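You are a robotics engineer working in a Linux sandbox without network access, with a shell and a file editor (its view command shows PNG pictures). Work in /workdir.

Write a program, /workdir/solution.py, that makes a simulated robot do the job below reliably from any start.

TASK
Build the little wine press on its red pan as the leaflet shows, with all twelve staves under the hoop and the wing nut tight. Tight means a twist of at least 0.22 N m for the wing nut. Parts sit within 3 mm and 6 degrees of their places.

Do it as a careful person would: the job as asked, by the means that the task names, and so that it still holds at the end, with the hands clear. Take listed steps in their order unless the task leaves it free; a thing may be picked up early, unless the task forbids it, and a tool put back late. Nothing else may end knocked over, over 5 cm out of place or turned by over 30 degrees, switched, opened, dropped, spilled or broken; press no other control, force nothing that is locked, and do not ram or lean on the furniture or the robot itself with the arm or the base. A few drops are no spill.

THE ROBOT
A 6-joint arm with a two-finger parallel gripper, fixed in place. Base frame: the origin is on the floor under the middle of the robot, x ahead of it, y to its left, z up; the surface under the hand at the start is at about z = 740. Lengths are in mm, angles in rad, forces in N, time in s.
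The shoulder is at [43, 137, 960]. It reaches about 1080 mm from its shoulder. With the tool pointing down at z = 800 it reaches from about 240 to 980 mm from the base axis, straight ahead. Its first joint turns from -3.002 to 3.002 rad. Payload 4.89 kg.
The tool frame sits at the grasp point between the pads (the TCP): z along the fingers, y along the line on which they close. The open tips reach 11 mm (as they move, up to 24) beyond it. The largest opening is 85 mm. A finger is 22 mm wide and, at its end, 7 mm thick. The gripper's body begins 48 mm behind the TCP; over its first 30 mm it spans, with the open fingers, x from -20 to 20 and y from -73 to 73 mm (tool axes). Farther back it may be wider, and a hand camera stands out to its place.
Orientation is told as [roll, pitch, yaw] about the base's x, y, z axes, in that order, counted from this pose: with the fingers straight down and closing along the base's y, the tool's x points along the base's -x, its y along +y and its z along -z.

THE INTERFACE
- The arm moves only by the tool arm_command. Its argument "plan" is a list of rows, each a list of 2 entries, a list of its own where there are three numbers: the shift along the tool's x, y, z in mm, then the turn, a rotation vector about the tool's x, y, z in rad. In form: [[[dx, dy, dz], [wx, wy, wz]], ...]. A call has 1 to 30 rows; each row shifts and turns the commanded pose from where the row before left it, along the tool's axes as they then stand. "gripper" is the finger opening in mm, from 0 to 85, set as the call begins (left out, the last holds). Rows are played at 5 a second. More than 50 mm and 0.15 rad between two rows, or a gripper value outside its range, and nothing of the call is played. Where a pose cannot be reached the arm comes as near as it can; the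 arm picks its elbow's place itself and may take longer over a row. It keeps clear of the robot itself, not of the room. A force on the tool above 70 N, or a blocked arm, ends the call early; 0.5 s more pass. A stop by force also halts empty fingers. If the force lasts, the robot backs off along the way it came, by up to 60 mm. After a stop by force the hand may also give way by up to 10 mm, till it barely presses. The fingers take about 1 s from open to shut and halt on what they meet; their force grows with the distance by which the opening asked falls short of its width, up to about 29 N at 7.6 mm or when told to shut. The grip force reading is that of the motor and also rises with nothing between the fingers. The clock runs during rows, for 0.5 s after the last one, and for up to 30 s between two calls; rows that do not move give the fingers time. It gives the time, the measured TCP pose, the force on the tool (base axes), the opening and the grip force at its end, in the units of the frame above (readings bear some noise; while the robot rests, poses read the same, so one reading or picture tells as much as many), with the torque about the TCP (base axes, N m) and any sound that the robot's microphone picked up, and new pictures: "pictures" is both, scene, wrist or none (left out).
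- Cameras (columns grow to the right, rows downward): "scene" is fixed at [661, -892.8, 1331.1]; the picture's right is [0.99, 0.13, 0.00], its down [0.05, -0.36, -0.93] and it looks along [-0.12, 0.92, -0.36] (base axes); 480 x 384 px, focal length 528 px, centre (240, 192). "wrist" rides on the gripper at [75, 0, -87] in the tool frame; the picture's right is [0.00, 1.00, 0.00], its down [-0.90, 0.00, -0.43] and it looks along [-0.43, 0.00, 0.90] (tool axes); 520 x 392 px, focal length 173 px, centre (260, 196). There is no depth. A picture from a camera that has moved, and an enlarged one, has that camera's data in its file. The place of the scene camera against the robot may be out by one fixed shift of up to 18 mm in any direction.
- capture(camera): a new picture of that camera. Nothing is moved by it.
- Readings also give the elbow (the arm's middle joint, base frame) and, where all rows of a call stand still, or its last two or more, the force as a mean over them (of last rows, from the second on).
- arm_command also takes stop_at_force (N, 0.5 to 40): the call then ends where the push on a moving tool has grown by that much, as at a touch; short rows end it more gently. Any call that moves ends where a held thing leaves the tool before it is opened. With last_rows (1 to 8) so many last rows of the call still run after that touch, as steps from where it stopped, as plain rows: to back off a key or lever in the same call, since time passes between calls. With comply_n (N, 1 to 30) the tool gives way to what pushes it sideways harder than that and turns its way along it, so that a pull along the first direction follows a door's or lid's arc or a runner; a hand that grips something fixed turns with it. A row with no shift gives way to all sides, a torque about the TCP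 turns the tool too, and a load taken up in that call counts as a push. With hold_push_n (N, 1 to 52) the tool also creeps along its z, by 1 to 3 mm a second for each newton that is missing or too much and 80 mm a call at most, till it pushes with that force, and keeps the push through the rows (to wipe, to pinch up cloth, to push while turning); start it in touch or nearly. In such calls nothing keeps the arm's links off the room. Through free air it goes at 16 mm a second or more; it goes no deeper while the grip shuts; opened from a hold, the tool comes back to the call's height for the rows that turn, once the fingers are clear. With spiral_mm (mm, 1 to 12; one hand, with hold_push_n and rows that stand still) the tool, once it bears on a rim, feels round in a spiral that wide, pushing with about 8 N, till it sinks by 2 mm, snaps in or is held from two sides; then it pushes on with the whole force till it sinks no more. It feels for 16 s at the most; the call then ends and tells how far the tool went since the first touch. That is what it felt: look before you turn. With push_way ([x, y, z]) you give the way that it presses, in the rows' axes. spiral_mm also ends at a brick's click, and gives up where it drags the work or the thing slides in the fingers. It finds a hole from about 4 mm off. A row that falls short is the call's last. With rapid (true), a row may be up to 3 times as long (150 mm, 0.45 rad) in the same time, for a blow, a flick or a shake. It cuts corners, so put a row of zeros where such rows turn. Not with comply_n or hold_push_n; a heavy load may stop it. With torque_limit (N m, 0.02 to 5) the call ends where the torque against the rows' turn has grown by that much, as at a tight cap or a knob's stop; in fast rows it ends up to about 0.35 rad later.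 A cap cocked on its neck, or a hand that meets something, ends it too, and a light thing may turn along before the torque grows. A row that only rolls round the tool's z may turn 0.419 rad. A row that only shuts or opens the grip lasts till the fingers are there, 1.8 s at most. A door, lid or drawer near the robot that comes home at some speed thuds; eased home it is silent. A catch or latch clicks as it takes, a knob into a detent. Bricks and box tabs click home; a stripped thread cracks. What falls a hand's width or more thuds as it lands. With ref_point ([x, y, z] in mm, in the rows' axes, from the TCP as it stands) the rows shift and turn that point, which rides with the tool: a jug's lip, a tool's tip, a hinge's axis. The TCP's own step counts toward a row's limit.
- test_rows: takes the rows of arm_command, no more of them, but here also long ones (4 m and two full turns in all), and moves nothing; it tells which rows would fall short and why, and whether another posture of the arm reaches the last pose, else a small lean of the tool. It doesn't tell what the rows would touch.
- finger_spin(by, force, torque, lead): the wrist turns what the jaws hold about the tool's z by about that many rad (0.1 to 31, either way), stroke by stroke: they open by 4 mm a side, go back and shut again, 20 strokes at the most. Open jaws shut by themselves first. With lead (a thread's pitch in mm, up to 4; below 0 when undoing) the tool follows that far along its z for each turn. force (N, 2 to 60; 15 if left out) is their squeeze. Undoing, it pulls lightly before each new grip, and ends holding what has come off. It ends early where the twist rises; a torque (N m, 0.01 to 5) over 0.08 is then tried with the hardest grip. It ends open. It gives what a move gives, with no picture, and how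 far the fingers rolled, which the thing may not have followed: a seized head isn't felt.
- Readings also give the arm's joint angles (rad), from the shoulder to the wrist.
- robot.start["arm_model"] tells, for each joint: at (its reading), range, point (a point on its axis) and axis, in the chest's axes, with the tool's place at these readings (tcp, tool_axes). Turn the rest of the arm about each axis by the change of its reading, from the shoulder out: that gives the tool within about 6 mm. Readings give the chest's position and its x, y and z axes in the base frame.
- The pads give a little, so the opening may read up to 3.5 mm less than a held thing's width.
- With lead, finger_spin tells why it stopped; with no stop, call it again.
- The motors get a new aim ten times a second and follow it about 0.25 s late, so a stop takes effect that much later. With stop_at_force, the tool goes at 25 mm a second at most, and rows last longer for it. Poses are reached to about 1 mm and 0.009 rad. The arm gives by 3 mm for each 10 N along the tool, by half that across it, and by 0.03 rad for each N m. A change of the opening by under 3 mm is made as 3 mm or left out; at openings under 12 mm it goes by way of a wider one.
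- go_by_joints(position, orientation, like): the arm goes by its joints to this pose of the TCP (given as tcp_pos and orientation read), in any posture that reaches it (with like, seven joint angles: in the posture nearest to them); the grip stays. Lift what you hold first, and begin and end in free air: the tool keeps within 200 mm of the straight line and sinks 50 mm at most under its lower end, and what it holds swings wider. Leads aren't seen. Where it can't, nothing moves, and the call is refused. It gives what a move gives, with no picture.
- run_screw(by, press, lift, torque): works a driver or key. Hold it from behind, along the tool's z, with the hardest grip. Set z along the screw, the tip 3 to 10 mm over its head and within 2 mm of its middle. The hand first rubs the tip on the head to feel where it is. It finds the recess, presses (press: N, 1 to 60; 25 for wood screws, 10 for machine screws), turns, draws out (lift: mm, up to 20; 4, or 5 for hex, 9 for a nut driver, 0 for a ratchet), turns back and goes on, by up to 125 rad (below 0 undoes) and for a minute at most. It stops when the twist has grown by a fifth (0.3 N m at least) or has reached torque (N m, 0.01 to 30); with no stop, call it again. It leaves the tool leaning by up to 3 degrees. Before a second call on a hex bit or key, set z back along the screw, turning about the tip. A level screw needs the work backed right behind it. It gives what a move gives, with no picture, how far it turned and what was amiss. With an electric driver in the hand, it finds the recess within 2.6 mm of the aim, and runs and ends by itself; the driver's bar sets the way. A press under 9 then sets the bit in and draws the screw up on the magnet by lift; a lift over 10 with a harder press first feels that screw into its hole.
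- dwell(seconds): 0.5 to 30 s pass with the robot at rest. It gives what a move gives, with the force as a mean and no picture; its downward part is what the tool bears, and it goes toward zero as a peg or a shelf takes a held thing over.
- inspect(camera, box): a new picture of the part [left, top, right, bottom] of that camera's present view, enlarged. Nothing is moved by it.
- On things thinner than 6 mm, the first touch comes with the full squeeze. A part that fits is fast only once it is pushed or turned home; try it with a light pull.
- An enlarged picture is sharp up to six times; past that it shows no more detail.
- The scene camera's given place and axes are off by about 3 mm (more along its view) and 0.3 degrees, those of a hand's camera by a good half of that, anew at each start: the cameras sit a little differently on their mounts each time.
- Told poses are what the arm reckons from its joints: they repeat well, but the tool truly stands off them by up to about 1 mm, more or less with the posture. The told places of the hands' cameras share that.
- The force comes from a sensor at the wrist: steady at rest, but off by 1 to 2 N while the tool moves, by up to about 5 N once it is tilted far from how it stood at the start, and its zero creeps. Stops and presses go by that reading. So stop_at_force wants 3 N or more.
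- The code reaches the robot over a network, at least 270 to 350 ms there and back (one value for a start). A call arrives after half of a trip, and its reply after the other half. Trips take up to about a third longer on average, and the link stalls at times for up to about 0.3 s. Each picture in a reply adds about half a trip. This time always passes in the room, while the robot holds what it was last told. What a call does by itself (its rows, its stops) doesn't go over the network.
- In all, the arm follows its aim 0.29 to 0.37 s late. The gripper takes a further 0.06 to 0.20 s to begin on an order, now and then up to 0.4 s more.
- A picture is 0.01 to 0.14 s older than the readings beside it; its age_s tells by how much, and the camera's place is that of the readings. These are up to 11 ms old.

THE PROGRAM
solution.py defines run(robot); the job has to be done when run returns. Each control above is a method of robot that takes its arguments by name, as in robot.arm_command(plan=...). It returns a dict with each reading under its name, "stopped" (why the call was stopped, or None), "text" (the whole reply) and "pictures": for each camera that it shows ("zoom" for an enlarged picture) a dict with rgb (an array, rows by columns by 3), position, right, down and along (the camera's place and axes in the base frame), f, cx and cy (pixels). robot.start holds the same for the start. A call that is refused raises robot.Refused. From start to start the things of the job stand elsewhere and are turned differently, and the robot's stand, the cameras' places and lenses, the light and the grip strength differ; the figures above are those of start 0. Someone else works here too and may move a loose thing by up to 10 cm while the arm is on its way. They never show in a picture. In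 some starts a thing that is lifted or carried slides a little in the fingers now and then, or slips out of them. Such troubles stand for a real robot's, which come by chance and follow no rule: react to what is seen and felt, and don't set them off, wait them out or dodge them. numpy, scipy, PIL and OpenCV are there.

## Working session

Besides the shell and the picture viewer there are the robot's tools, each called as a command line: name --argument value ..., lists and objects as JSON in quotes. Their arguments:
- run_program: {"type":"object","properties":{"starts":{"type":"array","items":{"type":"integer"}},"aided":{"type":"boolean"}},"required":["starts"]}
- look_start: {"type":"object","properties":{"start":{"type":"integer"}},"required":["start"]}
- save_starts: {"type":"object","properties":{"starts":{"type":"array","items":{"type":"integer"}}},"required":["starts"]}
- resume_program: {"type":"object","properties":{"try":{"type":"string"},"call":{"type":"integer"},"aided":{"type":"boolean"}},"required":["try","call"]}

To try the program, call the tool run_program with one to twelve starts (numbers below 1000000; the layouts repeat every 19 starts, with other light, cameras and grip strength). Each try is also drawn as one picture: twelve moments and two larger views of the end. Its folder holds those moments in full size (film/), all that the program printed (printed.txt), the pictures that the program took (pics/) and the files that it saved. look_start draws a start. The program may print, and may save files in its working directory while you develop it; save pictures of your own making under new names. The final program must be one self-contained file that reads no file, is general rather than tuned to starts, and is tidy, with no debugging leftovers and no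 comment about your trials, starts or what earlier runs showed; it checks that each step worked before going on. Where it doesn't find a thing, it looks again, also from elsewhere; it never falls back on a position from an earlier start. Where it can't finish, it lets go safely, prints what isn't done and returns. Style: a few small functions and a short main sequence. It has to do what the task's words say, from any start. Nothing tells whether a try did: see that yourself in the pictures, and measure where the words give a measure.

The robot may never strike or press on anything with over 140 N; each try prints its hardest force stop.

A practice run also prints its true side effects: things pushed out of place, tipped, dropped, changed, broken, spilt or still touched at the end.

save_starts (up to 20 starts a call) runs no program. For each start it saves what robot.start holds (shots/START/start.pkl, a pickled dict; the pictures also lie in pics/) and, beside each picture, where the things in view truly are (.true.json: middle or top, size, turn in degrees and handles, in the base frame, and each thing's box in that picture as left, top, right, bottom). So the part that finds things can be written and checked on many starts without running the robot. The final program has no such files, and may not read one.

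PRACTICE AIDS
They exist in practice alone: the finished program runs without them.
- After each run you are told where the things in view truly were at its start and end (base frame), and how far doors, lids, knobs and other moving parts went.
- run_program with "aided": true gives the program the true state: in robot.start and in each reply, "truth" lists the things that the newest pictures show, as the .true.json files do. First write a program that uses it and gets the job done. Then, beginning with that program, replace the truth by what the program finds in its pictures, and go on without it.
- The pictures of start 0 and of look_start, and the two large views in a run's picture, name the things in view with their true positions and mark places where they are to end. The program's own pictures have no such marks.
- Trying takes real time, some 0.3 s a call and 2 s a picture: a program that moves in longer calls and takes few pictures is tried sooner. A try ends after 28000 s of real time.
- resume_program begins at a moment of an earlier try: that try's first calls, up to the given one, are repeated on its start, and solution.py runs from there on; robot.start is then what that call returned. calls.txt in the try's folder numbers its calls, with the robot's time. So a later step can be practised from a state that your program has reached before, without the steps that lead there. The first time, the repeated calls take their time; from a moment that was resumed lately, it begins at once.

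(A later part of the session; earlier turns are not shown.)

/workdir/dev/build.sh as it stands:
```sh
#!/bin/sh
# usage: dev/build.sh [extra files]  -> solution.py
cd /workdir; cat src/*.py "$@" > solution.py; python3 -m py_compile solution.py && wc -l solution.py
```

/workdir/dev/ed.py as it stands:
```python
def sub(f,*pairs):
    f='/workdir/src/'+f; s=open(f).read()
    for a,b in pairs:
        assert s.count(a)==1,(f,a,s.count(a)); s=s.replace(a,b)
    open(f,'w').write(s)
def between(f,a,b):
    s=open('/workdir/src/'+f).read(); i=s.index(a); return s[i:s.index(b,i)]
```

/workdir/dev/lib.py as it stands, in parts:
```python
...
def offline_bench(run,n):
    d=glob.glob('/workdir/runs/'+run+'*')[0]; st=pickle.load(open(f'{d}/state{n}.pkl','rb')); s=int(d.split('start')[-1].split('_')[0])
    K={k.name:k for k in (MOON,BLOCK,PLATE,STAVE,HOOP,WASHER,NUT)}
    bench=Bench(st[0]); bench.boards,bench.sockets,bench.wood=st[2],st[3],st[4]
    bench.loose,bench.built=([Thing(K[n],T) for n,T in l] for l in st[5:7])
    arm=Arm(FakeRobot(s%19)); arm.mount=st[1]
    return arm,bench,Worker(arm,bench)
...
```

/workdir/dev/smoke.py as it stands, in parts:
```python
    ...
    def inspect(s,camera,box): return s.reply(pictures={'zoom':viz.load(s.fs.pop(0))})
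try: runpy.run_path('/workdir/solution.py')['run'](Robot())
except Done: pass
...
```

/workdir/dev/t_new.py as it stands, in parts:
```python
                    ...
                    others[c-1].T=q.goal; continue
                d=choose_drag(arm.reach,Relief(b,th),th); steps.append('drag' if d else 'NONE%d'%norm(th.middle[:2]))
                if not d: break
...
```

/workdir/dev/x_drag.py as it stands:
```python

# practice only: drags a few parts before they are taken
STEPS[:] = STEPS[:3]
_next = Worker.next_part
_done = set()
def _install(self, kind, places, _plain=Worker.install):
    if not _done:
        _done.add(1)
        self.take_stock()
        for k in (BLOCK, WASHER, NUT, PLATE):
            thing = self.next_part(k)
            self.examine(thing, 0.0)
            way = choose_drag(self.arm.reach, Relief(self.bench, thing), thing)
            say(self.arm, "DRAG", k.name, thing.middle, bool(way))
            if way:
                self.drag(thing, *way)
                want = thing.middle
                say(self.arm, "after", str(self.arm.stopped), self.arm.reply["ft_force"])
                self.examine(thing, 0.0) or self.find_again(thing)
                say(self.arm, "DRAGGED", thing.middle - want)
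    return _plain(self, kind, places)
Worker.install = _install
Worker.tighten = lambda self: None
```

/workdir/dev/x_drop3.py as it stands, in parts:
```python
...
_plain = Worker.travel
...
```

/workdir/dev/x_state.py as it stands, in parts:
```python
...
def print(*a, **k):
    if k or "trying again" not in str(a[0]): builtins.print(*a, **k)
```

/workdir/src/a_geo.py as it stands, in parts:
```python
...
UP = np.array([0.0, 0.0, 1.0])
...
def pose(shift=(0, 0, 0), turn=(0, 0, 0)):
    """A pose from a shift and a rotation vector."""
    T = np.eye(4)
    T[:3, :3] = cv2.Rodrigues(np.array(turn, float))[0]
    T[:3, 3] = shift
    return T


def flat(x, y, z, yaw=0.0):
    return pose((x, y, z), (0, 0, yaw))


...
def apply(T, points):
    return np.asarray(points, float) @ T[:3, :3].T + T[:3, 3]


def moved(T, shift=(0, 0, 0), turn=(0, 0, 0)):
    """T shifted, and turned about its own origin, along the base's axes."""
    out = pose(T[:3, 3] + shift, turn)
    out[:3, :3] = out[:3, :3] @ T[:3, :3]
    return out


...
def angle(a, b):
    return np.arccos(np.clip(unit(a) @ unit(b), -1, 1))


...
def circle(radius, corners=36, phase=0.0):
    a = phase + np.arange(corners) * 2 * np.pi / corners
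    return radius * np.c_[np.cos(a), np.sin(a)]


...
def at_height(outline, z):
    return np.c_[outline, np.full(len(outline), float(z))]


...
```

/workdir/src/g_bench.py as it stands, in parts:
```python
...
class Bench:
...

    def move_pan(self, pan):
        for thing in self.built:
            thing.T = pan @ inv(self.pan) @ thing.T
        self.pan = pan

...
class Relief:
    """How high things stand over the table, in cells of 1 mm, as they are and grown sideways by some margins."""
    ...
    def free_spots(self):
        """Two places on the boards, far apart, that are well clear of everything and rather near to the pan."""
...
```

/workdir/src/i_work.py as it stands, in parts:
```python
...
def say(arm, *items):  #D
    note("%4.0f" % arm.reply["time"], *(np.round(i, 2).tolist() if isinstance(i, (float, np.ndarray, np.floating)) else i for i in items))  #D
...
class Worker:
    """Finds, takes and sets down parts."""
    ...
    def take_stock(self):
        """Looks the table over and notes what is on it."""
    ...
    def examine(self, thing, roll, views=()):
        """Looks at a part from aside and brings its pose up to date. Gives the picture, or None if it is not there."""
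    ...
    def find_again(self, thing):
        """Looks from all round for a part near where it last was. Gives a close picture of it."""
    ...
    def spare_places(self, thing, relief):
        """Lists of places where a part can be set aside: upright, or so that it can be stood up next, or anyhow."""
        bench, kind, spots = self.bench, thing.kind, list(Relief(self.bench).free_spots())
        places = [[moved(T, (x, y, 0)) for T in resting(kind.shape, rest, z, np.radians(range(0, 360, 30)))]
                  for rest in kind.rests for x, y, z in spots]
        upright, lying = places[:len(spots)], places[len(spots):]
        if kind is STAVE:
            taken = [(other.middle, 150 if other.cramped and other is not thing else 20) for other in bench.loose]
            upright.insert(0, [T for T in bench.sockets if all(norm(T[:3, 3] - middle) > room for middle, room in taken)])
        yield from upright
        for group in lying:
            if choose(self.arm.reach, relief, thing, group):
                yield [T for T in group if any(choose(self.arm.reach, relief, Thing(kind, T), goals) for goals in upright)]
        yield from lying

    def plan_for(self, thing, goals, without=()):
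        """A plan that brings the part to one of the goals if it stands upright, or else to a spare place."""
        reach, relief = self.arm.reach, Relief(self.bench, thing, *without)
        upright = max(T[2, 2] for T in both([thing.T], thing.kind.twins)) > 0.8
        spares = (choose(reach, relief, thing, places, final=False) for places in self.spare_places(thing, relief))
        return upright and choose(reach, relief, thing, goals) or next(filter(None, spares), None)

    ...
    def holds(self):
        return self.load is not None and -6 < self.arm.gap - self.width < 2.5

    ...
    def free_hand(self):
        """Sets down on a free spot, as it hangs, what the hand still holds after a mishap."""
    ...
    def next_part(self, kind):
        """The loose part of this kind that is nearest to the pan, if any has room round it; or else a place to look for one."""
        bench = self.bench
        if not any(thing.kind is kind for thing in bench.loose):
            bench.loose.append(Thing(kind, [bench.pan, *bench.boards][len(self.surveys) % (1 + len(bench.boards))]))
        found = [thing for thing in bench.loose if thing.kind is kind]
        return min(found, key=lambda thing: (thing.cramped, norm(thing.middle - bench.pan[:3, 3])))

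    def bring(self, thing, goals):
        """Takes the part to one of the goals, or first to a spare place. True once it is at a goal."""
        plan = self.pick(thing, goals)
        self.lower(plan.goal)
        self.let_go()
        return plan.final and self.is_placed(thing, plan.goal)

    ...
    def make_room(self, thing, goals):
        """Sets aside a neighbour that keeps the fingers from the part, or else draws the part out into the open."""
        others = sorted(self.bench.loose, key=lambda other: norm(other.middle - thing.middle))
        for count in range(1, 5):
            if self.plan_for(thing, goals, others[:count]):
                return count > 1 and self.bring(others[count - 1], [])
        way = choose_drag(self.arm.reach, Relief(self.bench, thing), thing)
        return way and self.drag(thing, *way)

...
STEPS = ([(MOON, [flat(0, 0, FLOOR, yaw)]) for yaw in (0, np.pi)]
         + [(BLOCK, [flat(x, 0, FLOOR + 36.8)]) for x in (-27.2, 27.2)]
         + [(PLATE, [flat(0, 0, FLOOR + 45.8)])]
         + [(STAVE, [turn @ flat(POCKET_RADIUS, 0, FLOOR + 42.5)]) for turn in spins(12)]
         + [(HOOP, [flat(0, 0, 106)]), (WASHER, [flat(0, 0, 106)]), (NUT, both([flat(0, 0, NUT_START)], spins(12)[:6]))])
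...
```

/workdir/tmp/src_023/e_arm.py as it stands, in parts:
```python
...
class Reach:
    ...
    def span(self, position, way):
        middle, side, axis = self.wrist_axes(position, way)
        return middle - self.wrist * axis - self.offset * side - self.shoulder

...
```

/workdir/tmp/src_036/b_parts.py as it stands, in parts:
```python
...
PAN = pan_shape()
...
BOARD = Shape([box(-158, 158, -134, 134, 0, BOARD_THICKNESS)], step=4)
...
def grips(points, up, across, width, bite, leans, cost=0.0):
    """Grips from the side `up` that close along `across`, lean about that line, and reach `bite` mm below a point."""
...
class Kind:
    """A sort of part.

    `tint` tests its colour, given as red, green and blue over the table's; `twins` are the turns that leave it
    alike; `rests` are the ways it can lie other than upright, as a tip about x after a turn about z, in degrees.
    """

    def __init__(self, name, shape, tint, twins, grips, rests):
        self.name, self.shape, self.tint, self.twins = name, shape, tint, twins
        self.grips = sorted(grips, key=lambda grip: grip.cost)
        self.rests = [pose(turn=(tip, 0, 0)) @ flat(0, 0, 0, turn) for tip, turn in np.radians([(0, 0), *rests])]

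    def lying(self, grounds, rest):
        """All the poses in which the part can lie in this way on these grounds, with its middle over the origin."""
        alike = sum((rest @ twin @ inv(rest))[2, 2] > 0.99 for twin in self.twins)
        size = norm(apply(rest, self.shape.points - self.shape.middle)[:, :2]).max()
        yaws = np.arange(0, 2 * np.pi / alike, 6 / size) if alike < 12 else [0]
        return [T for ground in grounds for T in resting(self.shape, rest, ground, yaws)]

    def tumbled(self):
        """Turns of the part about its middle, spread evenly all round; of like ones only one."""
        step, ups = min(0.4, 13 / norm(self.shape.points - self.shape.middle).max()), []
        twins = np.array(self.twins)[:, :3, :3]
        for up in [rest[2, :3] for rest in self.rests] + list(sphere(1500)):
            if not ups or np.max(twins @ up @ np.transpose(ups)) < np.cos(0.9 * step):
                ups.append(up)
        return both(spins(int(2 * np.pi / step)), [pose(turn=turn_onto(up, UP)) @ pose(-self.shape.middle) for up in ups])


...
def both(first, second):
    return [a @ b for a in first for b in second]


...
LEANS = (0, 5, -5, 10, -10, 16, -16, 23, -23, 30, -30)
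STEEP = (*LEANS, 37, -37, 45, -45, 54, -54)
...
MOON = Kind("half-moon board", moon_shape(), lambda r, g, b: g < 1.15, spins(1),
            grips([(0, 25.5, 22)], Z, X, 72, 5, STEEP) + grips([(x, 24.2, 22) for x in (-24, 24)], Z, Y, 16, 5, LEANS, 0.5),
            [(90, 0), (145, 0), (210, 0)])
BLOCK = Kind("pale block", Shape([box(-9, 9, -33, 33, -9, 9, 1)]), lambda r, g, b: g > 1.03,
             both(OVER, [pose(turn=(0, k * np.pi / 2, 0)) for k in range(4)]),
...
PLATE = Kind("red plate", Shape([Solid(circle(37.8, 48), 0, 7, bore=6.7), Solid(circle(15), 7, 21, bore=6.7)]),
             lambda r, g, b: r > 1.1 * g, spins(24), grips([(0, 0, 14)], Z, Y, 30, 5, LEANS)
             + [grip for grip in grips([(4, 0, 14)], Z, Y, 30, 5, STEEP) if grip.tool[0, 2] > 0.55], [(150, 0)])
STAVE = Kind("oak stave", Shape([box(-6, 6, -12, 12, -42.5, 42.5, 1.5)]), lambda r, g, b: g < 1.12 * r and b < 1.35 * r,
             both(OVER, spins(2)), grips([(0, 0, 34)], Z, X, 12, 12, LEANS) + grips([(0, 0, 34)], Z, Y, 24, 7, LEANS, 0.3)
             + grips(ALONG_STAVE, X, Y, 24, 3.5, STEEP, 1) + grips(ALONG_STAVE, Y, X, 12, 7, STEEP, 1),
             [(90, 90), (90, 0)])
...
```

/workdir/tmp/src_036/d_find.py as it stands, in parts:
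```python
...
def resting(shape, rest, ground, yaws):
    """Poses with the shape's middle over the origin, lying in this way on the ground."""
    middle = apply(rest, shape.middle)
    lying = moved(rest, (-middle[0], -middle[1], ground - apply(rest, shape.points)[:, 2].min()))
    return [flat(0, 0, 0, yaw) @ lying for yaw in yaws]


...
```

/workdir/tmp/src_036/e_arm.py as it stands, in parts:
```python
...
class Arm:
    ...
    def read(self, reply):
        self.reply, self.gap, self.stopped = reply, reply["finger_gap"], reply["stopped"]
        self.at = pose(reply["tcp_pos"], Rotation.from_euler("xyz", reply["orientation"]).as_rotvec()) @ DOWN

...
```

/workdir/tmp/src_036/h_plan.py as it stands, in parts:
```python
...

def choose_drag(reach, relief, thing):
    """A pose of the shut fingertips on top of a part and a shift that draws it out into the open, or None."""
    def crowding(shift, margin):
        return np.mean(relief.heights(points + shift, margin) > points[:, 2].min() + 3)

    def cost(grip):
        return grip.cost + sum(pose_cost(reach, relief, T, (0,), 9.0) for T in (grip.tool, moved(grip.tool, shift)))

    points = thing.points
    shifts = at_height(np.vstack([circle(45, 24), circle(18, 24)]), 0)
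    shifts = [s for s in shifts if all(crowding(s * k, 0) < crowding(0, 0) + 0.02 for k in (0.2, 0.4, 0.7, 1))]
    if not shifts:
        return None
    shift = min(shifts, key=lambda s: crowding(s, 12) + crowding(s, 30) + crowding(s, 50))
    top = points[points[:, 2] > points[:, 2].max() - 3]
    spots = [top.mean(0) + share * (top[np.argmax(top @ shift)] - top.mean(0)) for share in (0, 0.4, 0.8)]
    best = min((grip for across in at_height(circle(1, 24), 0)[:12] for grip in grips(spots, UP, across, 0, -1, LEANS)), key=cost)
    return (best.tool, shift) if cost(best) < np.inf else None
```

View /workdir/tmp/a.png

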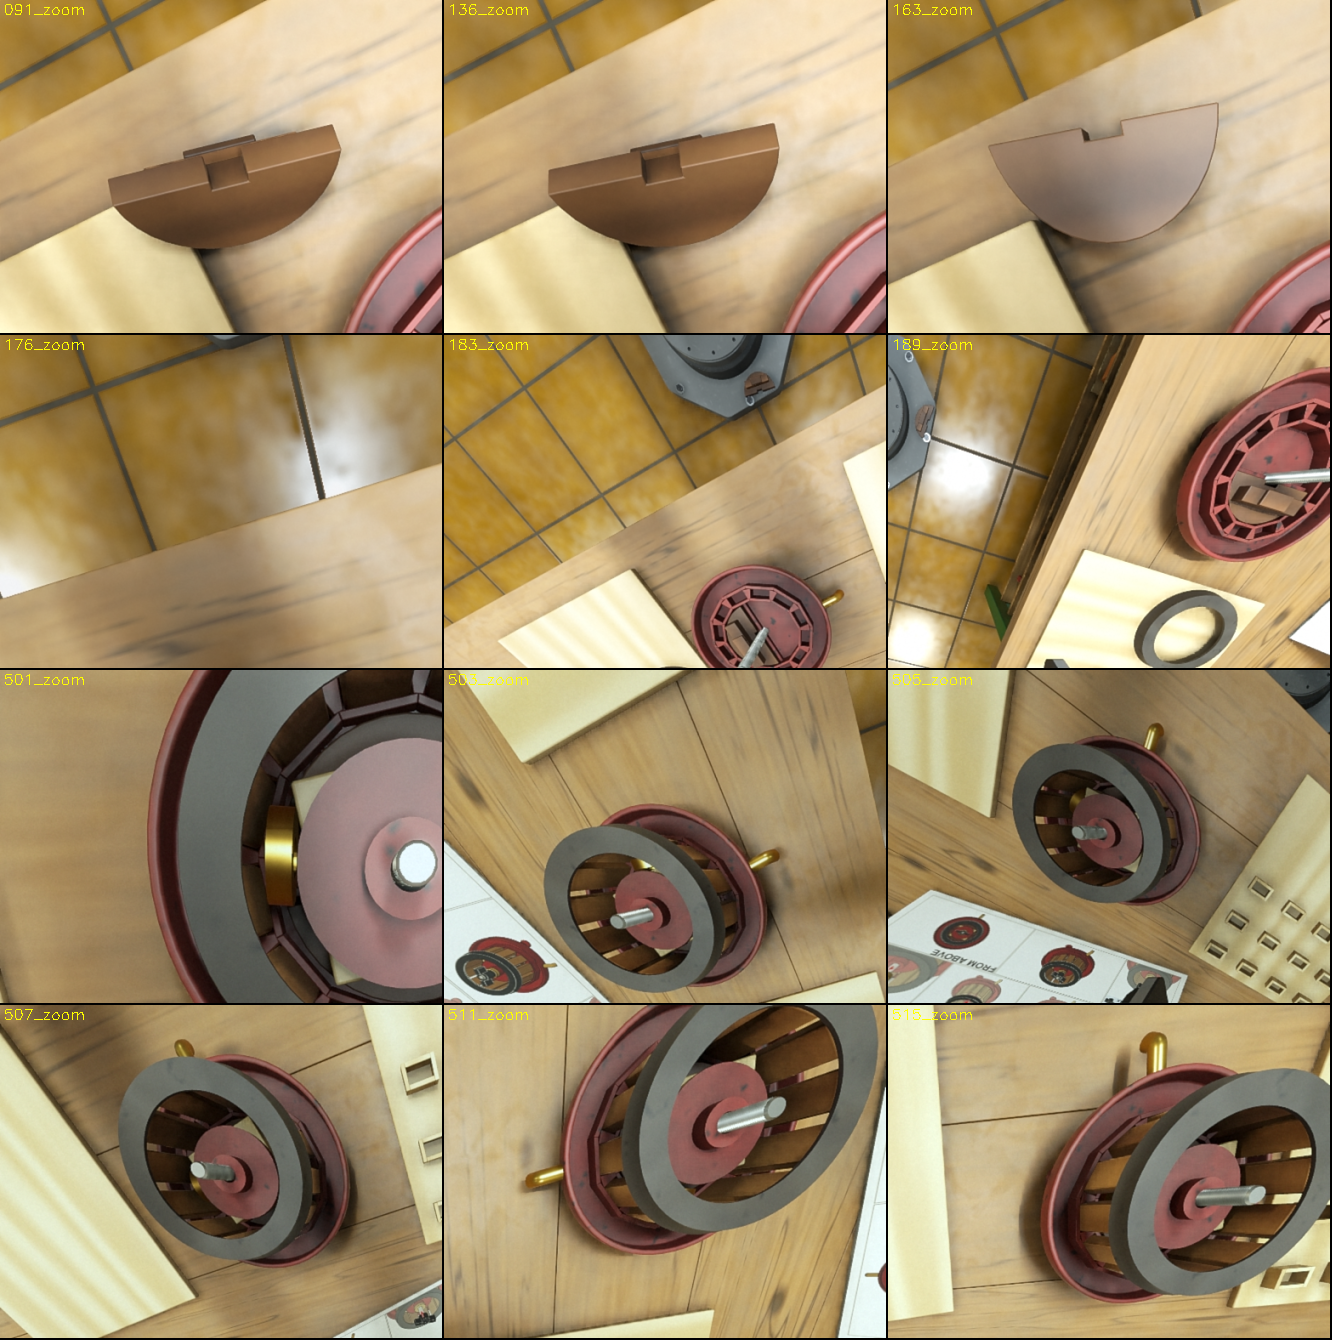

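```bash
cd /workdir; cat > tmp/e.py <<'E'
exec(open('/workdir/dev/ed.py').read())
sub('g_bench.py',("    def move_pan(self, pan):",'''    def inset(self, point):
        """How far a point lies inside the stretch of table that the pan and the boards span."""
        corners = np.vstack([apply(self.pan, PAN.points), *(apply(T, BOARD.points) for T in self.boards)])
        return cv2.pointPolygonTest(cv2.convexHull(np.float32(corners[:, :2])), tuple(map(float, point[:2])), True)

    def move_pan(self, pan):'''))
sub('h_plan.py',("def choose_drag(reach, relief, thing):","def choose_drag(reach, bench, thing):"),
("""    points = thing.points
    shifts = at_height(np.vstack([circle(45, 24), circle(18, 24)]), 0)
""","""    relief, points = Relief(bench, thing), thing.points
    shifts = at_height(np.vstack([circle(45, 24), circle(18, 24)]), 0)
    shifts = [s for s in shifts if bench.inset(thing.middle + s) > min(10, bench.inset(thing.middle))]
"""))
sub('i_work.py',("choose_drag(self.arm.reach, Relief(self.bench, thing), thing)","choose_drag(self.arm.reach, self.bench, thing)"),
(between('i_work.py',"        places = [[moved(T, (x, y, 0))","        if kind is STAVE"),
'''        upright, lying = ([[moved(T, (x, y, 0)) for T in resting(kind.shape, rest, z, np.radians(range(0, 360, 30)))]
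                           for rest in rests for x, y, z in spots] for rests in (kind.rests[:1] + kind.tips, kind.rests[1:]))
'''))
sub('b_parts.py',
("""as a tip about x after a turn about z, in degrees.
""","""as a tip about x after a turn about z, in degrees.
    `tips` are poses, given in the same way, from which it falls upright when it is let go.
"""),
("twins, grips, rests):","twins, grips, rests, tips=()):"),
("        self.rests = [pose(turn=(tip, 0, 0)) @ flat(0, 0, 0, turn) for tip, turn in np.radians([(0, 0), *rests])]\n",
"""        self.rests, self.tips = ([pose(turn=(np.radians(tip), 0, 0)) @ flat(0, 0, 0, np.radians(turn)) for tip, turn in angles]
                                 for angles in ([(0, 0), *rests], tips))
"""),
("""Z, Y, 16, 5, LEANS, 0.5),
            [(90, 0), (145, 0), (210, 0)])""","""Z, Y, 16, 5, LEANS, 0.5)
            + grips([(0, 26, 7)], -Z, Y, 46, 7, STEEP, 1),
            [(90, 0), (145, 0), (180, 0), (210, 0)], [(60, 90), (60, -90)])"""),
("""if grip.tool[0, 2] > 0.55], [(150, 0)])""","""if grip.tool[0, 2] > 0.55]
             + grips([(0, 0, 3.5)], -Z, Y, 75.6, 7, STEEP, 1), [(150, 0)], [(60, 0)])"""))
E
python3 tmp/e.py; sed -i 's/choose_drag(arm.reach,Relief(b,th),th)/choose_drag(arm.reach,b,th)/' dev/t_new.py; sed -i 's/Relief(self.bench, thing), thing)/self.bench, thing)/' dev/x_drag.py
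cat > tmp/flip.py <<'E'
exec(open('/workdir/dev/lib.py').read())
from scipy.spatial import ConvexHull
for kind in (MOON,PLATE):
    P=np.vstack([np.vstack([s.low,s.high]) for s in kind.shape.solids]); H=ConvexHull(P)
    g=np.stack(np.meshgrid(*[np.arange(a+.25,b,1.) for a,b in zip(kind.shape.low,kind.shape.high)]),-1).reshape(-1,3); com=g[kind.shape.holds(g)].mean(0)
    d=-(H.equations[:,:3]@com+H.equations[:,3]); seen=set()
    for e,dd in zip(H.equations,d):
        foot=com+e[:3]*dd
        if (H.equations[:,:3]@foot+H.equations[:,3]).max()<.05 and abs(e[0])<.1: seen.add((round(np.degrees(np.arctan2(-e[1],-e[2]))),round(dd)))
    print(kind.name,com.round(1),sorted(seen))
for run in ('038_start155','038_start152','038_start146'):
  arm,b,w=offline_bench(run,1)
  for kind,step,tips in((MOON,1,(90,126,132,145,180,215)),(PLATE,4,(150,180))):
    th=w.next_part(kind); T0=th.T; goals=both([b.pan],STEPS[step][1]); spot=next(Relief(b,th).free_spots())
    for tip in tips:
      row=[]
      for yaw in (0,2,4):
        th.T=moved(resting(kind.shape,pose(turn=(np.radians(tip),0,0)),spot[2],[yaw])[0],spot*[1,1,0]); steps=[]; t0=time.time()
        for _ in range(4):
            p=w.plan_for(th,goals)
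            if not p: steps.append('NONE'); break
            steps.append('w%d:%d>%d@%d'%(p.grip.width,*(np.degrees(angle(T[:3,2],-UP)) for T in (p.tool,p.goal@p.grip.tool)),np.degrees(angle(p.goal[:3,2],UP))))
            if p.goal[2,2]>.4: break
            th.T=p.goal
        row.append(' '.join(steps)+' %.0fs'%(time.time()-t0))
      print(run[-3:],kind.name[:4],tip,' | '.join(row),flush=True)
    th.T=T0
E
timeout 570 python3 tmp/flip.py
```

```text
half-moon board [-0.  23.1 10.7] [(-180, 21), (-134, 21), (-90, 26), (0, 11), (90, 20), (127, 18)]
red plate [-0.  -0.   5.4] [(-180, 16), (-90, 38), (0, 5), (90, 38)]
155 half 90 w72:59>29@0 0s | w72:45>45@0 0s | w72:53>37@0 0s
155 half 126 NONE 1s | NONE 1s | NONE 1s
155 half 132 NONE 1s | NONE 1s | NONE 1s
155 half 145 w46:34>0@180 w46:53>66@59 12s | w46:34>0@180 w46:53>66@59 12s | w46:35>35@145 w46:61>66@59 10s
155 half 180 w46:53>66@59 0s | w46:0>0@180 w46:53>66@59 12s | w46:54>66@59 0s
155 half 215 NONE 1s | NONE 1s | NONE 1s
155 red  150 w75:23>66@59 3s | w75:25>66@59 3s | w75:24>66@59 3s
155 red  180 w75:0>29@150 w75:37>66@59 42s | w75:0>29@150 w75:37>66@59 44s | w75:0>29@150 w75:37>66@59 44s
152 half 90 w72:59>29@0 0s | w72:45>45@0 0s | w72:60>29@0 0s
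152 half 126 NONE 1s | NONE 1s | NONE 1s
152 half 132 NONE 1s | NONE 1s | NONE 1s
152 half 145 w46:34>34@145 w46:61>66@59 5s | w46:34>34@145 w46:61>66@59 5s | w46:34>34@145 w46:61>66@59 5s
152 half 180 w46:53>66@59 0s | w46:0>34@145 w46:61>66@59 5s | w46:54>66@59 0s
152 half 215 NONE 1s | NONE 1s | NONE 1s
152 red  150 w75:23>66@59 3s | w75:23>66@59 3s | w75:24>66@59 3s
152 red  180 w75:0>29@150 w75:25>66@59 45s | w75:0>29@150 w75:25>66@59 45s | w75:0>29@150 w75:25>66@59 45s
146 half 90 w72:45>45@0 0s | w72:52>37@0 0s | w72:36>53@0 0s
146 half 126 NONE 1s | NONE 1s | NONE 1s
146 half 132 NONE 1s | NONE 1s | NONE 1s
146 half 145 w46:34>34@145 w46:61>66@59 9s | w46:34>34@145 w46:61>66@59 9s | w46:34>34@145 w46:61>66@59 9s
146 half 180 w46:53>66@59 1s | w46:0>34@145 w46:61>66@59 9s | w46:54>66@59 1s
146 half 215 NONE 1s | NONE 1s | NONE 1s
146 red  150 w75:23>66@59 4s | w75:23>66@59 4s | w75:24>66@59 4s
```

```bash
cd /workdir; cat > tmp/e.py <<'E'
exec(open('/workdir/dev/ed.py').read())
sub('b_parts.py',
("""            + grips([(0, 26, 7)], -Z, Y, 46, 7, STEEP, 1),
            [(90, 0), (145, 0), (180, 0), (210, 0)], [(60, 90), (60, -90)])""",
"""            + grips([(0, 26, 7)], -Z, Y, 46, 7, STEEP, 1)
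            + [grip for s in (1, -1) for grip in grips([(0, 24.2 + 7.8 * s, 26)], s * Y, X, 72, 7, [0], 1)],
            [(90, 0), (127, 0), (180, 0), (226, 0)], [(35, 0), (-35, 0), (60, 90), (60, -90)])"""),
("[(150, 0)], [(60, 0)])","[(180, 0)], [(68, 0), (75, 0)])"))
E
python3 tmp/e.py; sed -i 's/(90,126,132,145,180,215)/(90,127,180,226,233)/; s/(PLATE,4,(150,180))/(PLATE,4,(180,))/; s/if p.goal\[2,2\]>.4: break/if p.goal[2,2]>.2: break/' tmp/flip.py; timeout 570 python3 tmp/flip.py
```

```text
half-moon board [-0.  23.1 10.7] [(-180, 21), (-134, 21), (-90, 26), (0, 11), (90, 20), (127, 18)]
red plate [-0.  -0.   5.4] [(-180, 16), (-90, 38), (0, 5), (90, 38)]
155 half 90 w72:59>29@0 0s | w72:45>45@0 0s | w72:53>37@0 0s
155 half 127 w72:37>54@34 0s | w72:37>54@34 0s | w72:37>54@34 0s
155 half 180 w46:53>66@59 1s | w46:0>0@180 w46:53>66@59 9s | w46:54>66@59 1s
155 half 226 w72:44>55@34 0s | w72:44>55@34 0s | w72:44>55@34 0s
155 half 233 w72:37>55@34 0s | w72:36>55@34 0s | w72:37>55@34 0s
155 red  180 w75:45>67@68 4s | w75:45>67@68 4s | w75:44>67@68 4s
152 half 90 w72:59>29@0 0s | w72:45>45@0 0s | w72:60>29@0 0s
152 half 127 w72:37>54@34 0s | w72:37>54@34 0s | w72:37>54@34 0s
152 half 180 w46:53>66@59 1s | w46:0>0@180 w46:53>66@59 10s | w46:54>66@59 1s
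152 half 226 w72:44>55@34 0s | w72:44>55@34 0s | w72:44>55@34 0s
152 half 233 w72:37>55@34 0s | w72:36>55@34 0s | w72:37>55@34 0s
152 red  180 w75:45>67@68 4s | w75:45>67@68 3s | w75:44>67@68 4s
146 half 90 w72:45>45@0 0s | w72:52>37@0 0s | w72:36>53@0 0s
146 half 127 w72:37>54@34 0s | w72:37>54@34 0s | w72:37>54@34 0s
146 half 180 w46:53>66@59 1s | w46:0>0@180 w46:53>66@59 8s | w46:54>66@59 1s
146 half 226 w72:44>54@34 0s | NONE 1s | NONE 1s
146 half 233 w72:37>54@34 0s | NONE 1s | NONE 1s
146 red  180 w75:53>57@68 4s | w75:53>57@68 4s | w75:54>57@68 4s
```

```bash
cd /workdir; cat > dev/x_flip.py <<'E'

# practice only: lays the half-moons and the plate upside down first
STEPS[:] = STEPS[:5]
_done = set()
def _install(self, kind, places, _plain=Worker.install):
    if not _done:
        _done.add(1)
        self.take_stock()
        moons = [t for t in self.bench.loose if t.kind is MOON]
        jobs = [(moons[0], 117), (moons[1], -120), (self.next_part(PLATE), 112)] + [(moons[0], 160)] * int(self.bench.pan[1, 3] > 0)
        for thing, tip in jobs:
            def spare(thing, relief):
                for x, y, z in Relief(self.bench).free_spots():
                    yield [moved(T, (x, y, 0)) for T in resting(thing.kind.shape, pose(turn=(np.radians(tip), 0, 0)), z, np.radians(range(0, 360, 30)))]
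            self.spare_places = spare
            try:
                say(self.arm, "FLIP", thing.kind.name, tip)
                self.bring(thing, [])
                self.examine(thing, 0.0) or self.find_again(thing)
                say(self.arm, "FLIPPED", thing.middle, np.degrees(np.arctan2(thing.T[2, 1], thing.T[2, 2])), thing.T[2, 2])
            except Mishap as m:
                say(self.arm, "FLIP failed", str(m)); self.free_hand()
            del self.spare_places
    return _plain(self, kind, places)
Worker.install = _install
Worker.tighten = lambda self: None
E
dev/build.sh dev/x_state.py dev/x_flip.py; python3 dev/smoke.py | tail -3
```

```text
1576 solution.py
  60 FLIP half-moon board -120
  62 seen half-moon board 0.0 [-0.1, -0.2, 1.0, -0.9, 0.3, 0.0]
smoke ok
```

run_program --starts '[152,154]'

```text
start 152: the program ran to its end; ended at 705 s after 261 calls; force stops 0; side effects: none; picture: runs/039_start152/film.png
truly, at the start (base frame, mm): press pan middle [513.0, 454.0, 810.0], turned 129.0 degrees; oak stave middle [276.0, 797.0, 792.0], turned -49.0 degrees; oak stave middle [319.0, 748.0, 792.0], turned -49.0 degrees; oak stave middle [362.0, 699.0, 792.0], turned -49.0 degrees; oak stave middle [404.0, 650.0, 792.0], turned -49.0 degrees; oak stave middle [227.0, 754.0, 792.0], turned -49.0 degrees; oak stave middle [270.0, 705.0, 792.0], turned -49.0 degrees; oak stave middle [313.0, 656.0, 792.0], turned -49.0 degrees; oak stave middle [356.0, 607.0, 792.0], turned -49.0 degrees; oak stave middle [178.0, 711.0, 792.0], turned -49.0 degrees; oak stave middle [221.0, 662.0, 792.0], turned -49.0 degrees; oak stave middle [264.0, 613.0, 792.0], turned -49.0 degrees; oak stave middle [307.0, 564.0, 792.0],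 turned -49.0 degrees; half-moon board middle [545.0, 165.0, 766.0], turned -41.0 degrees; pale block middle [202.0, 599.0, 759.0], turned -171.0 degrees; half-moon board middle [679.0, 32.0, 766.0], turned 125.0 degrees
truly, at the end (base frame, mm): press pan middle [513.0, 454.0, 810.0], turned 129.0 degrees; oak stave middle [276.0, 797.0, 792.0], turned -49.0 degrees; oak stave middle [319.0, 748.0, 792.0], turned -49.0 degrees; oak stave middle [362.0, 699.0, 792.0], turned -49.0 degrees; oak stave middle [404.0, 650.0, 792.0], turned -49.0 degrees; oak stave middle [227.0, 754.0, 792.0], turned -49.0 degrees; oak stave middle [270.0, 705.0, 792.0], turned -49.0 degrees; oak stave middle [313.0, 656.0, 792.0], turned -49.0 degrees; oak stave middle [356.0, 607.0, 792.0], turned -49.0 degrees; oak stave middle [178.0, 711.0, 792.0], turned -49.0 degrees; oak stave middle [221.0, 662.0, 792.0], turned -49.0 degrees; oak stave middle [264.0, 613.0, 792.0], turned -49.0 degrees; oak stave middle [307.0, 564.0, 792.0], turned -49.0 degrees; half-moon board middle [480.0, 428.0, 791.0], turned 129.0 degrees; pale block middle [518.0, 424.0, 812.0], turned -51.0 degrees; half-moon board middle [520.0, 461.0, 791.0], turned -51.0 degrees

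start 154: the program ran to its end; ended at 464 s after 183 calls; force stops 0; side effects: none; picture: runs/039_start154/film.png
truly, at the start (base frame, mm): press pan middle [627.0, -148.0, 810.0], turned 96.0 degrees; oak stave middle [746.0, 268.0, 792.0], turned -92.0 degrees; oak stave middle [744.0, 204.0, 792.0], turned -92.0 degrees; oak stave middle [742.0, 139.0, 792.0], turned -92.0 degrees; oak stave middle [740.0, 74.0, 792.0], turned -92.0 degrees; oak stave middle [681.0, 270.0, 792.0], turned -92.0 degrees; oak stave middle [679.0, 205.0, 792.0], turned -92.0 degrees; oak stave middle [677.0, 141.0, 792.0], turned -92.0 degrees; oak stave middle [675.0, 76.0, 792.0], turned -92.0 degrees; oak stave middle [616.0, 272.0, 792.0], turned -92.0 degrees; oak stave middle [614.0, 207.0, 792.0], turned -92.0 degrees; oak stave middle [612.0, 142.0, 792.0], turned -92.0 degrees; oak stave middle [610.0, 77.0, 792.0], turned -92.0 degrees; half-moon board middle [469.0, -375.0, 766.0], turned 152.0 degrees; pale block middle [558.0, 143.0, 759.0], turned -6.0 degrees; half-moon board middle [458.0, -526.0, 765.0], turned -109.0 degrees
truly, at the end (base frame, mm): press pan middle [627.0, -148.0, 810.0], turned 96.0 degrees; oak stave middle [746.0, 268.0, 792.0], turned -92.0 degrees; oak stave middle [744.0, 204.0, 792.0], turned -92.0 degrees; oak stave middle [742.0, 139.0, 792.0], turned -92.0 degrees; oak stave middle [740.0, 74.0, 792.0], turned -92.0 degrees; oak stave middle [681.0, 270.0, 792.0], turned -92.0 degrees; oak stave middle [679.0, 205.0, 792.0], turned -92.0 degrees; oak stave middle [677.0, 140.0, 792.0], turned -92.0 degrees; oak stave middle [675.0, 76.0, 792.0], turned -92.0 degrees; oak stave middle [616.0, 272.0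, 792.0], turned -92.0 degrees; oak stave middle [614.0, 207.0, 792.0], turned -92.0 degrees; oak stave middle [612.0, 142.0, 792.0], turned -92.0 degrees; oak stave middle [610.0, 77.0, 792.0], turned -92.0 degrees; half-moon board middle [586.0, -153.0, 791.0], turned 96.0 degrees; pale block middle [616.0, -176.0, 812.0], turned 96.0 degrees; half-moon board middle [638.0, -147.0, 791.0], turned -84.0 degrees
```

```bash
cd /workdir; for s in 152 154; do echo == $s; grep -E "FLIP|plan|MISHAP|lies|step|drag|candid" runs/039_start$s/log.txt | cut -c1-110; done
```

```text
== 152
  41 == step 0
  75 FLIP half-moon board 117
 112 plan False 1.99 width 72 tilts [54, 63]
 146 FLIPPED [122.49, 634.88, 767.3] 124.98 -0.57
 146 FLIP half-moon board -120
 154 FLIP failed the fingers find no room round it
 154 FLIP red plate 112
 161 plan False 1.97 width 30 tilts [54, 58]
candidates [(0.5, 0.73, [632.0, 155.0, 759.0], 180), (0.12, 0.11, [625.0, 186.0, 760.0], 163), (0.07, 0.15, [6
 245 FLIPPED [631.82, 154.57, 759.96] -180.0 -1.0
 245 FLIP half-moon board 160
 253 FLIP failed the fingers find no room round it
 265 plan True 0.97 width 72 tilts [10, 10]
 295 lies 0.81 [-0.6, 1.1, -0.6, 0.2, 0.0, -0.3]
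 295 == step 1
 300 plan False 1.81 width 72 tilts [35, 55]
candidates [(0.29, 0.66, [778.0, 240.0, 765.0], 0), (0.12, 0.29, [793.0, 244.0, 756.0], 90), (0.13, 0.24, [776
 407 plan True 0.72 width 72 tilts [10, 10]
 443 lies 0.83 [-0.1, -1.2, -0.5, -0.0, 0.1, -0.0]
 443 == step 2
 448 plan True 0.95 width 66 tilts [16, 16]
 478 lies 0.85 [-0.1, 0.3, 0.2, 0.0, 0.0, -0.2]
 478 == step 3
 484 plan True 0.45 width 66 tilts [10, 10]
 511 lies 0.89 [0.2, 0.2, 0.1, -0.0, -0.0, 0.0]
 511 == step 4
 520 plan False 2.77 width 75.6 tilts [45, 67]
candidates [(0.37, 0.73, [205.0, 547.0, 760.0], 0), (0.31, 0.69, [205.0, 547.0, 745.0], 180), (0.1, 0.17, [207
 609 plan True 0.25 width 30 tilts [0, 0]
 614 MISHAP it is no longer there
candidates [(0.36, 0.75, [196.0, 612.0, 759.0], 0), (0.28, 0.69, [196.0, 612.0, 746.0], 180), (0.06, 0.18, [91
 675 plan True 0.35 width 30 tilts [0, 0]
 702 lies 0.84 [-0.2, 0.0, 0.7, -0.0, 0.2, 0.0]
== 154
  42 == step 0
  75 FLIP half-moon board 117
 111 FLIP failed the fingers find no room round it
 111 FLIP half-moon board -120
 116 FLIP failed the fingers find no room round it
 116 FLIP red plate 112
 123 plan False 1.96 width 30 tilts [54, 58]
candidates [(0.49, 0.8, [539.0, -461.0, 759.0], 180), (0.09, 0.14, [540.0, -470.0, 795.0], 122), (0.1, 0.12, [
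 206 FLIPPED [539.34, -460.82, 759.82] 180.0 -1.0
 212 plan True 0.5 width 72 tilts [10, 10]
 239 lies 0.83 [-0.3, 1.0, -0.9, 0.2, -0.1, 0.2]
 239 == step 1
 244 plan True 0.38 width 72 tilts [6, 10]
 271 lies 0.79 [0.3, -0.3, -0.9, -0.1, 0.1, 0.1]
 271 == step 2
 276 plan True 0.5 width 66 tilts [10, 10]
 304 lies 0.87 [-0.3, -0.6, -0.1, 0.0, 0.0, -0.1]
 304 == step 3
 311 plan True 0.43 width 66 tilts [10, 10]
 338 lies 0.89 [-0.6, 0.1, -0.1, -0.0, 0.0, 0.4]
 338 == step 4
 346 plan False 2.79 width 75.6 tilts [45, 67]
candidates [(0.38, 0.81, [519.0, 87.0, 759.0], 0), (0.3, 0.75, [519.0, 87.0, 745.0], 180), (0.08, 0.23, [412.0
 435 plan True 0.25 width 30 tilts [0, 0]
 461 lies 0.9 [0.6, 0.2, 0.1, -0.0, -0.1, 0.2]
```

```bash
cd /workdir; cp -r src tmp/src_039; cat > dev/final.sh <<'E'
#!/bin/sh
# the final program: the sources without their debug lines
cd /workdir; cat src/*.py | grep -v '#D$' > solution.py; python3 -m py_compile solution.py && wc -l solution.py
E
chmod +x dev/final.sh; dev/final.sh; python3 - <<'E'
import ast,re,collections
s=open('/workdir/solution.py').read(); t=ast.parse(s)
words=collections.Counter(re.findall(r'[A-Za-z_]\w*',re.sub(r'""".*?"""','',s,flags=re.S)))
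defs=set()
for n in ast.walk(t):
    if isinstance(n,(ast.FunctionDef,ast.ClassDef)): defs.add(n.name)
    if isinstance(n,ast.Name) and isinstance(n.ctx,ast.Store): defs.add(n.id)
    if isinstance(n,ast.Attribute) and isinstance(n.ctx,ast.Store): defs.add(n.attr)
print('unused',[d for d in defs if words[d]<2])
for f in ast.walk(t):
    if isinstance(f,ast.FunctionDef):
        loads={n.id for n in ast.walk(f) if isinstance(n,ast.Name) and isinstance(n.ctx,ast.Load)}
        st={n.id for n in ast.walk(f) if isinstance(n,ast.Name) and isinstance(n.ctx,ast.Store)}|{a.arg for a in f.args.args}
        u=st-loads-{'_','self'}
        if u: print(f.name,u)
al={n.attr for n in ast.walk(t) if isinstance(n,ast.Attribute) and isinstance(n.ctx,ast.Load)}
print('attrs',{n.attr for n in ast.walk(t) if isinstance(n,ast.Attribute) and isinstance(n.ctx,ast.Store)}-al)
L=s.splitlines(); print([(w,sum(len(l)>w for l in L)) for w in (120,125,130,135,140)])
for i,l in enumerate(L):
    if len(l)>130: print(i+1,l)
print('longest',sorted(((f.end_lineno-f.lineno,f.name) for f in ast.walk(t) if isinstance(f,ast.FunctionDef)),reverse=True)[:8])
E
grep -n "#" solution.py | grep -v -- "-----"; grep -n "note(\|say(\|_state\|open(" solution.py; sed -n 12,26p solution.py
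```

```text
1495 solution.py
unused ['run', 'CAMERA']
links {'side'}
tighten {'share'}
attrs set()
[(120, 48), (125, 23), (130, 8), (135, 4), (140, 1)]
321 HOOP = Kind("hoop", Shape([Solid(circle(74.9, 72), 0, 14, 72 / 74.9, bore=69), Solid(circle(72, 72), 14, 17, 71.4 / 72, bore=53)]),
574             support = (field * np.complex64(-np.exp(-2j * way))).real.reshape(self.LEVELS, 2, self.COUNT, 3, self.COUNT, 3).max((1, 3, 5))
582         warps = [[cv2.getPerspectiveTransform(np.float32(corners), np.float32(view.project(at_height(grid[corners[:, 1], corners[:, 0]], z))[0]))
604         size, levels = (self.LEVELS, self.COUNT, self.COUNT), np.float32(self.low[2] + self.CELL * np.arange(self.LEVELS))[:, None, None]
620         peaks = sorted(map(tuple, np.argwhere((best > 0) & (best == ndimage.maximum_filter(best, 3)))), key=lambda cell: -best[cell])
1114             cost = pose_cost(reach, relief, tool, gaps, min(bound, best[0])) + sum(likeness(tool, other) for other in thing.failed)
1237         views = [self.look_at(middle, 190, (-20, 220 * side, -300), side * roll) for side in (1, -1) for roll in (-1.2, -0.4, 0.4, 1.2)]
1462             fits = [fit(NUT.shape, guess @ flat(0, 0, 0, lag), [view], bench.bodies(nut), THREADED, 5, 40) for lag in (0, 0.3, 0.6)]
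longest [(21, 'fit'), (21, 'find_pan'), (21, 'agreed'), (20, 'line_up'), (20, 'install'), (19, 'search'), (19, 'lower'), (18, 'edge_peaks')]
import numpy as np
from scipy import ndimage
from scipy.spatial.transform import Rotation

UP = np.array([0.0, 0.0, 1.0])


class Stuck(Exception):
    """The job cannot go on."""


class Mishap(Exception):
    """A part is not where it was thought to be, so the step begins anew."""
```

```bash
cd /workdir; awk 'length>120 {print FILENAME":"FNR": "$0}' src/*.py | grep -v '#D$' | sed 's/^src.//'
```

```text
a_geo.py:98:     return np.c_[np.sqrt(1 - z ** 2)[:, None] * np.c_[np.cos(2.4 * np.arange(count)), np.sin(2.4 * np.arange(count))], z]
a_geo.py:162:         edges = [(*e, s.chamfer) for s in solids for e in s.edges()] + [(*e, 0) for c in lines for e in loop_edges(c, UP)]
b_parts.py:21:     return Shape([Solid(49 * np.c_[np.cos(a), np.sin(a)], 0, 14), Solid(ear, 0, 14), Solid((ear * [-1, 1])[::-1], 0, 14),
b_parts.py:26: PAN_BODY = Shape([Solid(circle(97), 24, FLOOR), Solid(circle(97), FLOOR, POCKET_TOP, bore=90), box(-6, 6, -128, -95, 24, 40),
b_parts.py:28: RIB_AND_SPOUT = Shape([box(-4.5, 4.5, -125, -98, 30, 36)], [at_height(rect(s, s + 38, -1.5, 1.5), FLOOR + 7) for s in (-47, 9)])
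b_parts.py:55:         found.append(Grip(T @ pose(turn=(0, lean, 0)) @ pose((0, 0, -fingertip(width))), width, cost + 0.1 * rank + abs(lean)))
b_parts.py:70:         self.rests, self.tips = ([pose(turn=(np.radians(tip), 0, 0)) @ flat(0, 0, 0, np.radians(turn)) for tip, turn in angles]
b_parts.py:87:         return both(spins(int(2 * np.pi / step)), [pose(turn=turn_onto(up, UP)) @ pose(-self.shape.middle) for up in ups])
b_parts.py:105:             grips([(0, 25.5, 22)], Z, X, 72, 5, STEEP) + grips([(x, 24.2, 22) for x in (-24, 24)], Z, Y, 16, 5, LEANS, 0.5)
b_parts.py:118:              both(OVER, spins(2)), grips([(0, 0, 34)], Z, X, 12, 12, LEANS) + grips([(0, 0, 34)], Z, Y, 24, 7, LEANS, 0.3)
b_parts.py:121: HOOP = Kind("hoop", Shape([Solid(circle(74.9, 72), 0, 14, 72 / 74.9, bore=69), Solid(circle(72, 72), 14, 17, 71.4 / 72, bore=53)]),
b_parts.py:126:                               box(-28.8, -11.2, -4.9, 4.9, 11.2, 32.8, 1.8)], step=1.5), lambda r, g, b: r < 0.95 * min(b, 1),
b_parts.py:130:            + grips([(x, 0, 22) for x in (28, -28)], Y, Z, 22, 7, LEANS[:7], 0.5) + grips([(0, 0, -1)], Y, X, 26, 6, [0], 1),
c_fit.py:33:         return cv2.remap(self.image if image is None else image, x, y, cv2.INTER_LINEAR, borderMode=cv2.BORDER_REPLICATE)
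c_fit.py:74:     """How each edge moves with a small move of the frame or the camera, what lies near it, a pixel's size, its weight."""
c_fit.py:97:         steps = steps + np.linalg.solve((weight.sum(-1) @ products).reshape(-1, *prior.shape) + prior, pull[..., None])[..., 0]
d_find.py:6:     """How strongly the colour changes at each pixel: the cosine and sine of twice the direction times that, and itself."""
d_find.py:86:             support = (field * np.complex64(-np.exp(-2j * way))).real.reshape(self.LEVELS, 2, self.COUNT, 3, self.COUNT, 3).max((1, 3, 5))
d_find.py:94:         warps = [[cv2.getPerspectiveTransform(np.float32(corners), np.float32(view.project(at_height(grid[corners[:, 1], corners[:, 0]], z))[0]))
d_find.py:98:             return cv2.warpPerspective(image, warp, size, flags=cv2.INTER_LINEAR | cv2.WARP_INVERSE_MAP, borderMode=border)
d_find.py:105:                 field[k] += seen * (cos + 1j * sin) / (0.3 * power + 0.7 * cv2.dilate(power, np.ones((3, 3))) + 0.04 ** 2)
d_find.py:110:             best = np.max([cv2.warpPerspective(layer, warp, view.open.shape[::-1]) for layer, warp in zip(strength, layers)], 0)
d_find.py:115:         """The best places for a shape that takes one of these turns about its middle and rests on something, as (score, pose)."""
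d_find.py:116:         size, levels = (self.LEVELS, self.COUNT, self.COUNT), np.float32(self.low[2] + self.CELL * np.arange(self.LEVELS))[:, None, None]
d_find.py:126:             touch = np.max([self.ground[y:y + size[1], x:x + size[2]] - z for (x, y), z in zip(cells, np.float32(body[:, 2]))], 0)
d_find.py:132:         peaks = sorted(map(tuple, np.argwhere((best > 0) & (best == ndimage.maximum_filter(best, 3)))), key=lambda cell: -best[cell])
d_find.py:133:         return [(best[cell], moved(turns[which[cell]], self.low + self.CELL * np.array(cell[::-1]))) for cell in peaks[:count]]
e_arm.py:67:         return stretch > 230 and abs(self.roll(T)) < 2.95 and abs(side @ T[:3, 2]) < 0.93 and self.lack(T[:3, 3], T[:3, 2]) < 0
e_arm.py:161:         return self.follow([moved(self.aim, shift * k / count, turn * k / count) for k in range(1, count + 1)], **options)
f_pan.py:46:         arm.follow(arm.reach.between(arm.aim, around(arm, norm((pan[:3, 3] - arm.reach.shoulder)[:2]), azimuth_of(arm, pan))))
g_bench.py:72:         level = [fit(shape, T, views, blockers, np.minimum(spread, ON_GROUND), reach, 40) for T in self.lying_flat(thing)]
g_bench.py:92:         return thing.share - min(0.2, aside / 1000) - 0.15 * sum(norm(thing.middle - point) < 20 for point in self.mirages)
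g_bench.py:113:             fits = [fit(shape, turned(T, apply(T, shape.middle), tip), views, blockers, SETTLED, 8, trials) for tip in tips]
g_bench.py:130:         boards = [T for _, T, _ in sorted(fits, key=lambda item: -item[0] - item[2]) if norm((T - self.pan)[:2, 3]) > 180]
g_bench.py:194:         score = np.minimum(cv2.distanceTransform(np.uint8(free), cv2.DIST_L2, 5), 85) - 0.02 * np.hypot(rows - 800, columns - 800)
h_plan.py:6: BALL = 70 * unit(np.array([p for p in itertools.product((-2, -1, 0, 1, 2), repeat=3) if p[2] <= 0 and 2 in np.abs(p)], float))
h_plan.py:64:             cost = pose_cost(reach, relief, tool, gaps, min(bound, best[0])) + sum(likeness(tool, other) for other in thing.failed)
h_plan.py:95:     best = min((grip for across in at_height(circle(1, 24), 0)[:12] for grip in grips(spots, UP, across, 0, -1, LEANS)), key=cost)
i_work.py:97:         views = [self.look_at(middle, 190, (-20, 220 * side, -300), side * roll) for side in (1, -1) for roll in (-1.2, -0.4, 0.4, 1.2)]
i_work.py:112:                            for rest in rests for x, y, z in spots] for rests in (kind.rests[:1] + kind.tips, kind.rests[1:]))
i_work.py:115:             upright.insert(0, [T for T in bench.sockets if all(norm(T[:3, 3] - middle) > room for middle, room in taken)])
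i_work.py:119:                 yield [T for T in group if any(choose(self.arm.reach, relief, Thing(kind, T), goals) for goals in upright)]
i_work.py:180:         guide, T = min([(PAN, bench.pan)] + [(SOCKET, T) for T in bench.sockets], key=lambda g: norm((g[1] - goal)[:2, 3]))
i_work.py:246:         thing.T, share = fit(shape, moved(goal, (*(thing.T - goal)[:2, 3], 0)), [view], self.bench.bodies(thing), SEATED, 3)
i_work.py:253:         """The loose part of this kind that is nearest to the pan, if any has room round it; or else a place to look for one."""
i_work.py:319:         bears = not arm.follow([start @ flat(0, 0, PITCH * turn / (2 * np.pi), turn) for turn in turns], torque_limit=0.25)
i_work.py:337:             fits = [fit(NUT.shape, guess @ flat(0, 0, 0, lag), [view], bench.bodies(nut), THREADED, 5, 40) for lag in (0, 0.3, 0.6)]
i_work.py:354:          + [(HOOP, [flat(0, 0, 106)]), (WASHER, [flat(0, 0, 106)]), (NUT, both([flat(0, 0, NUT_START)], spins(12)[:6]))])
```

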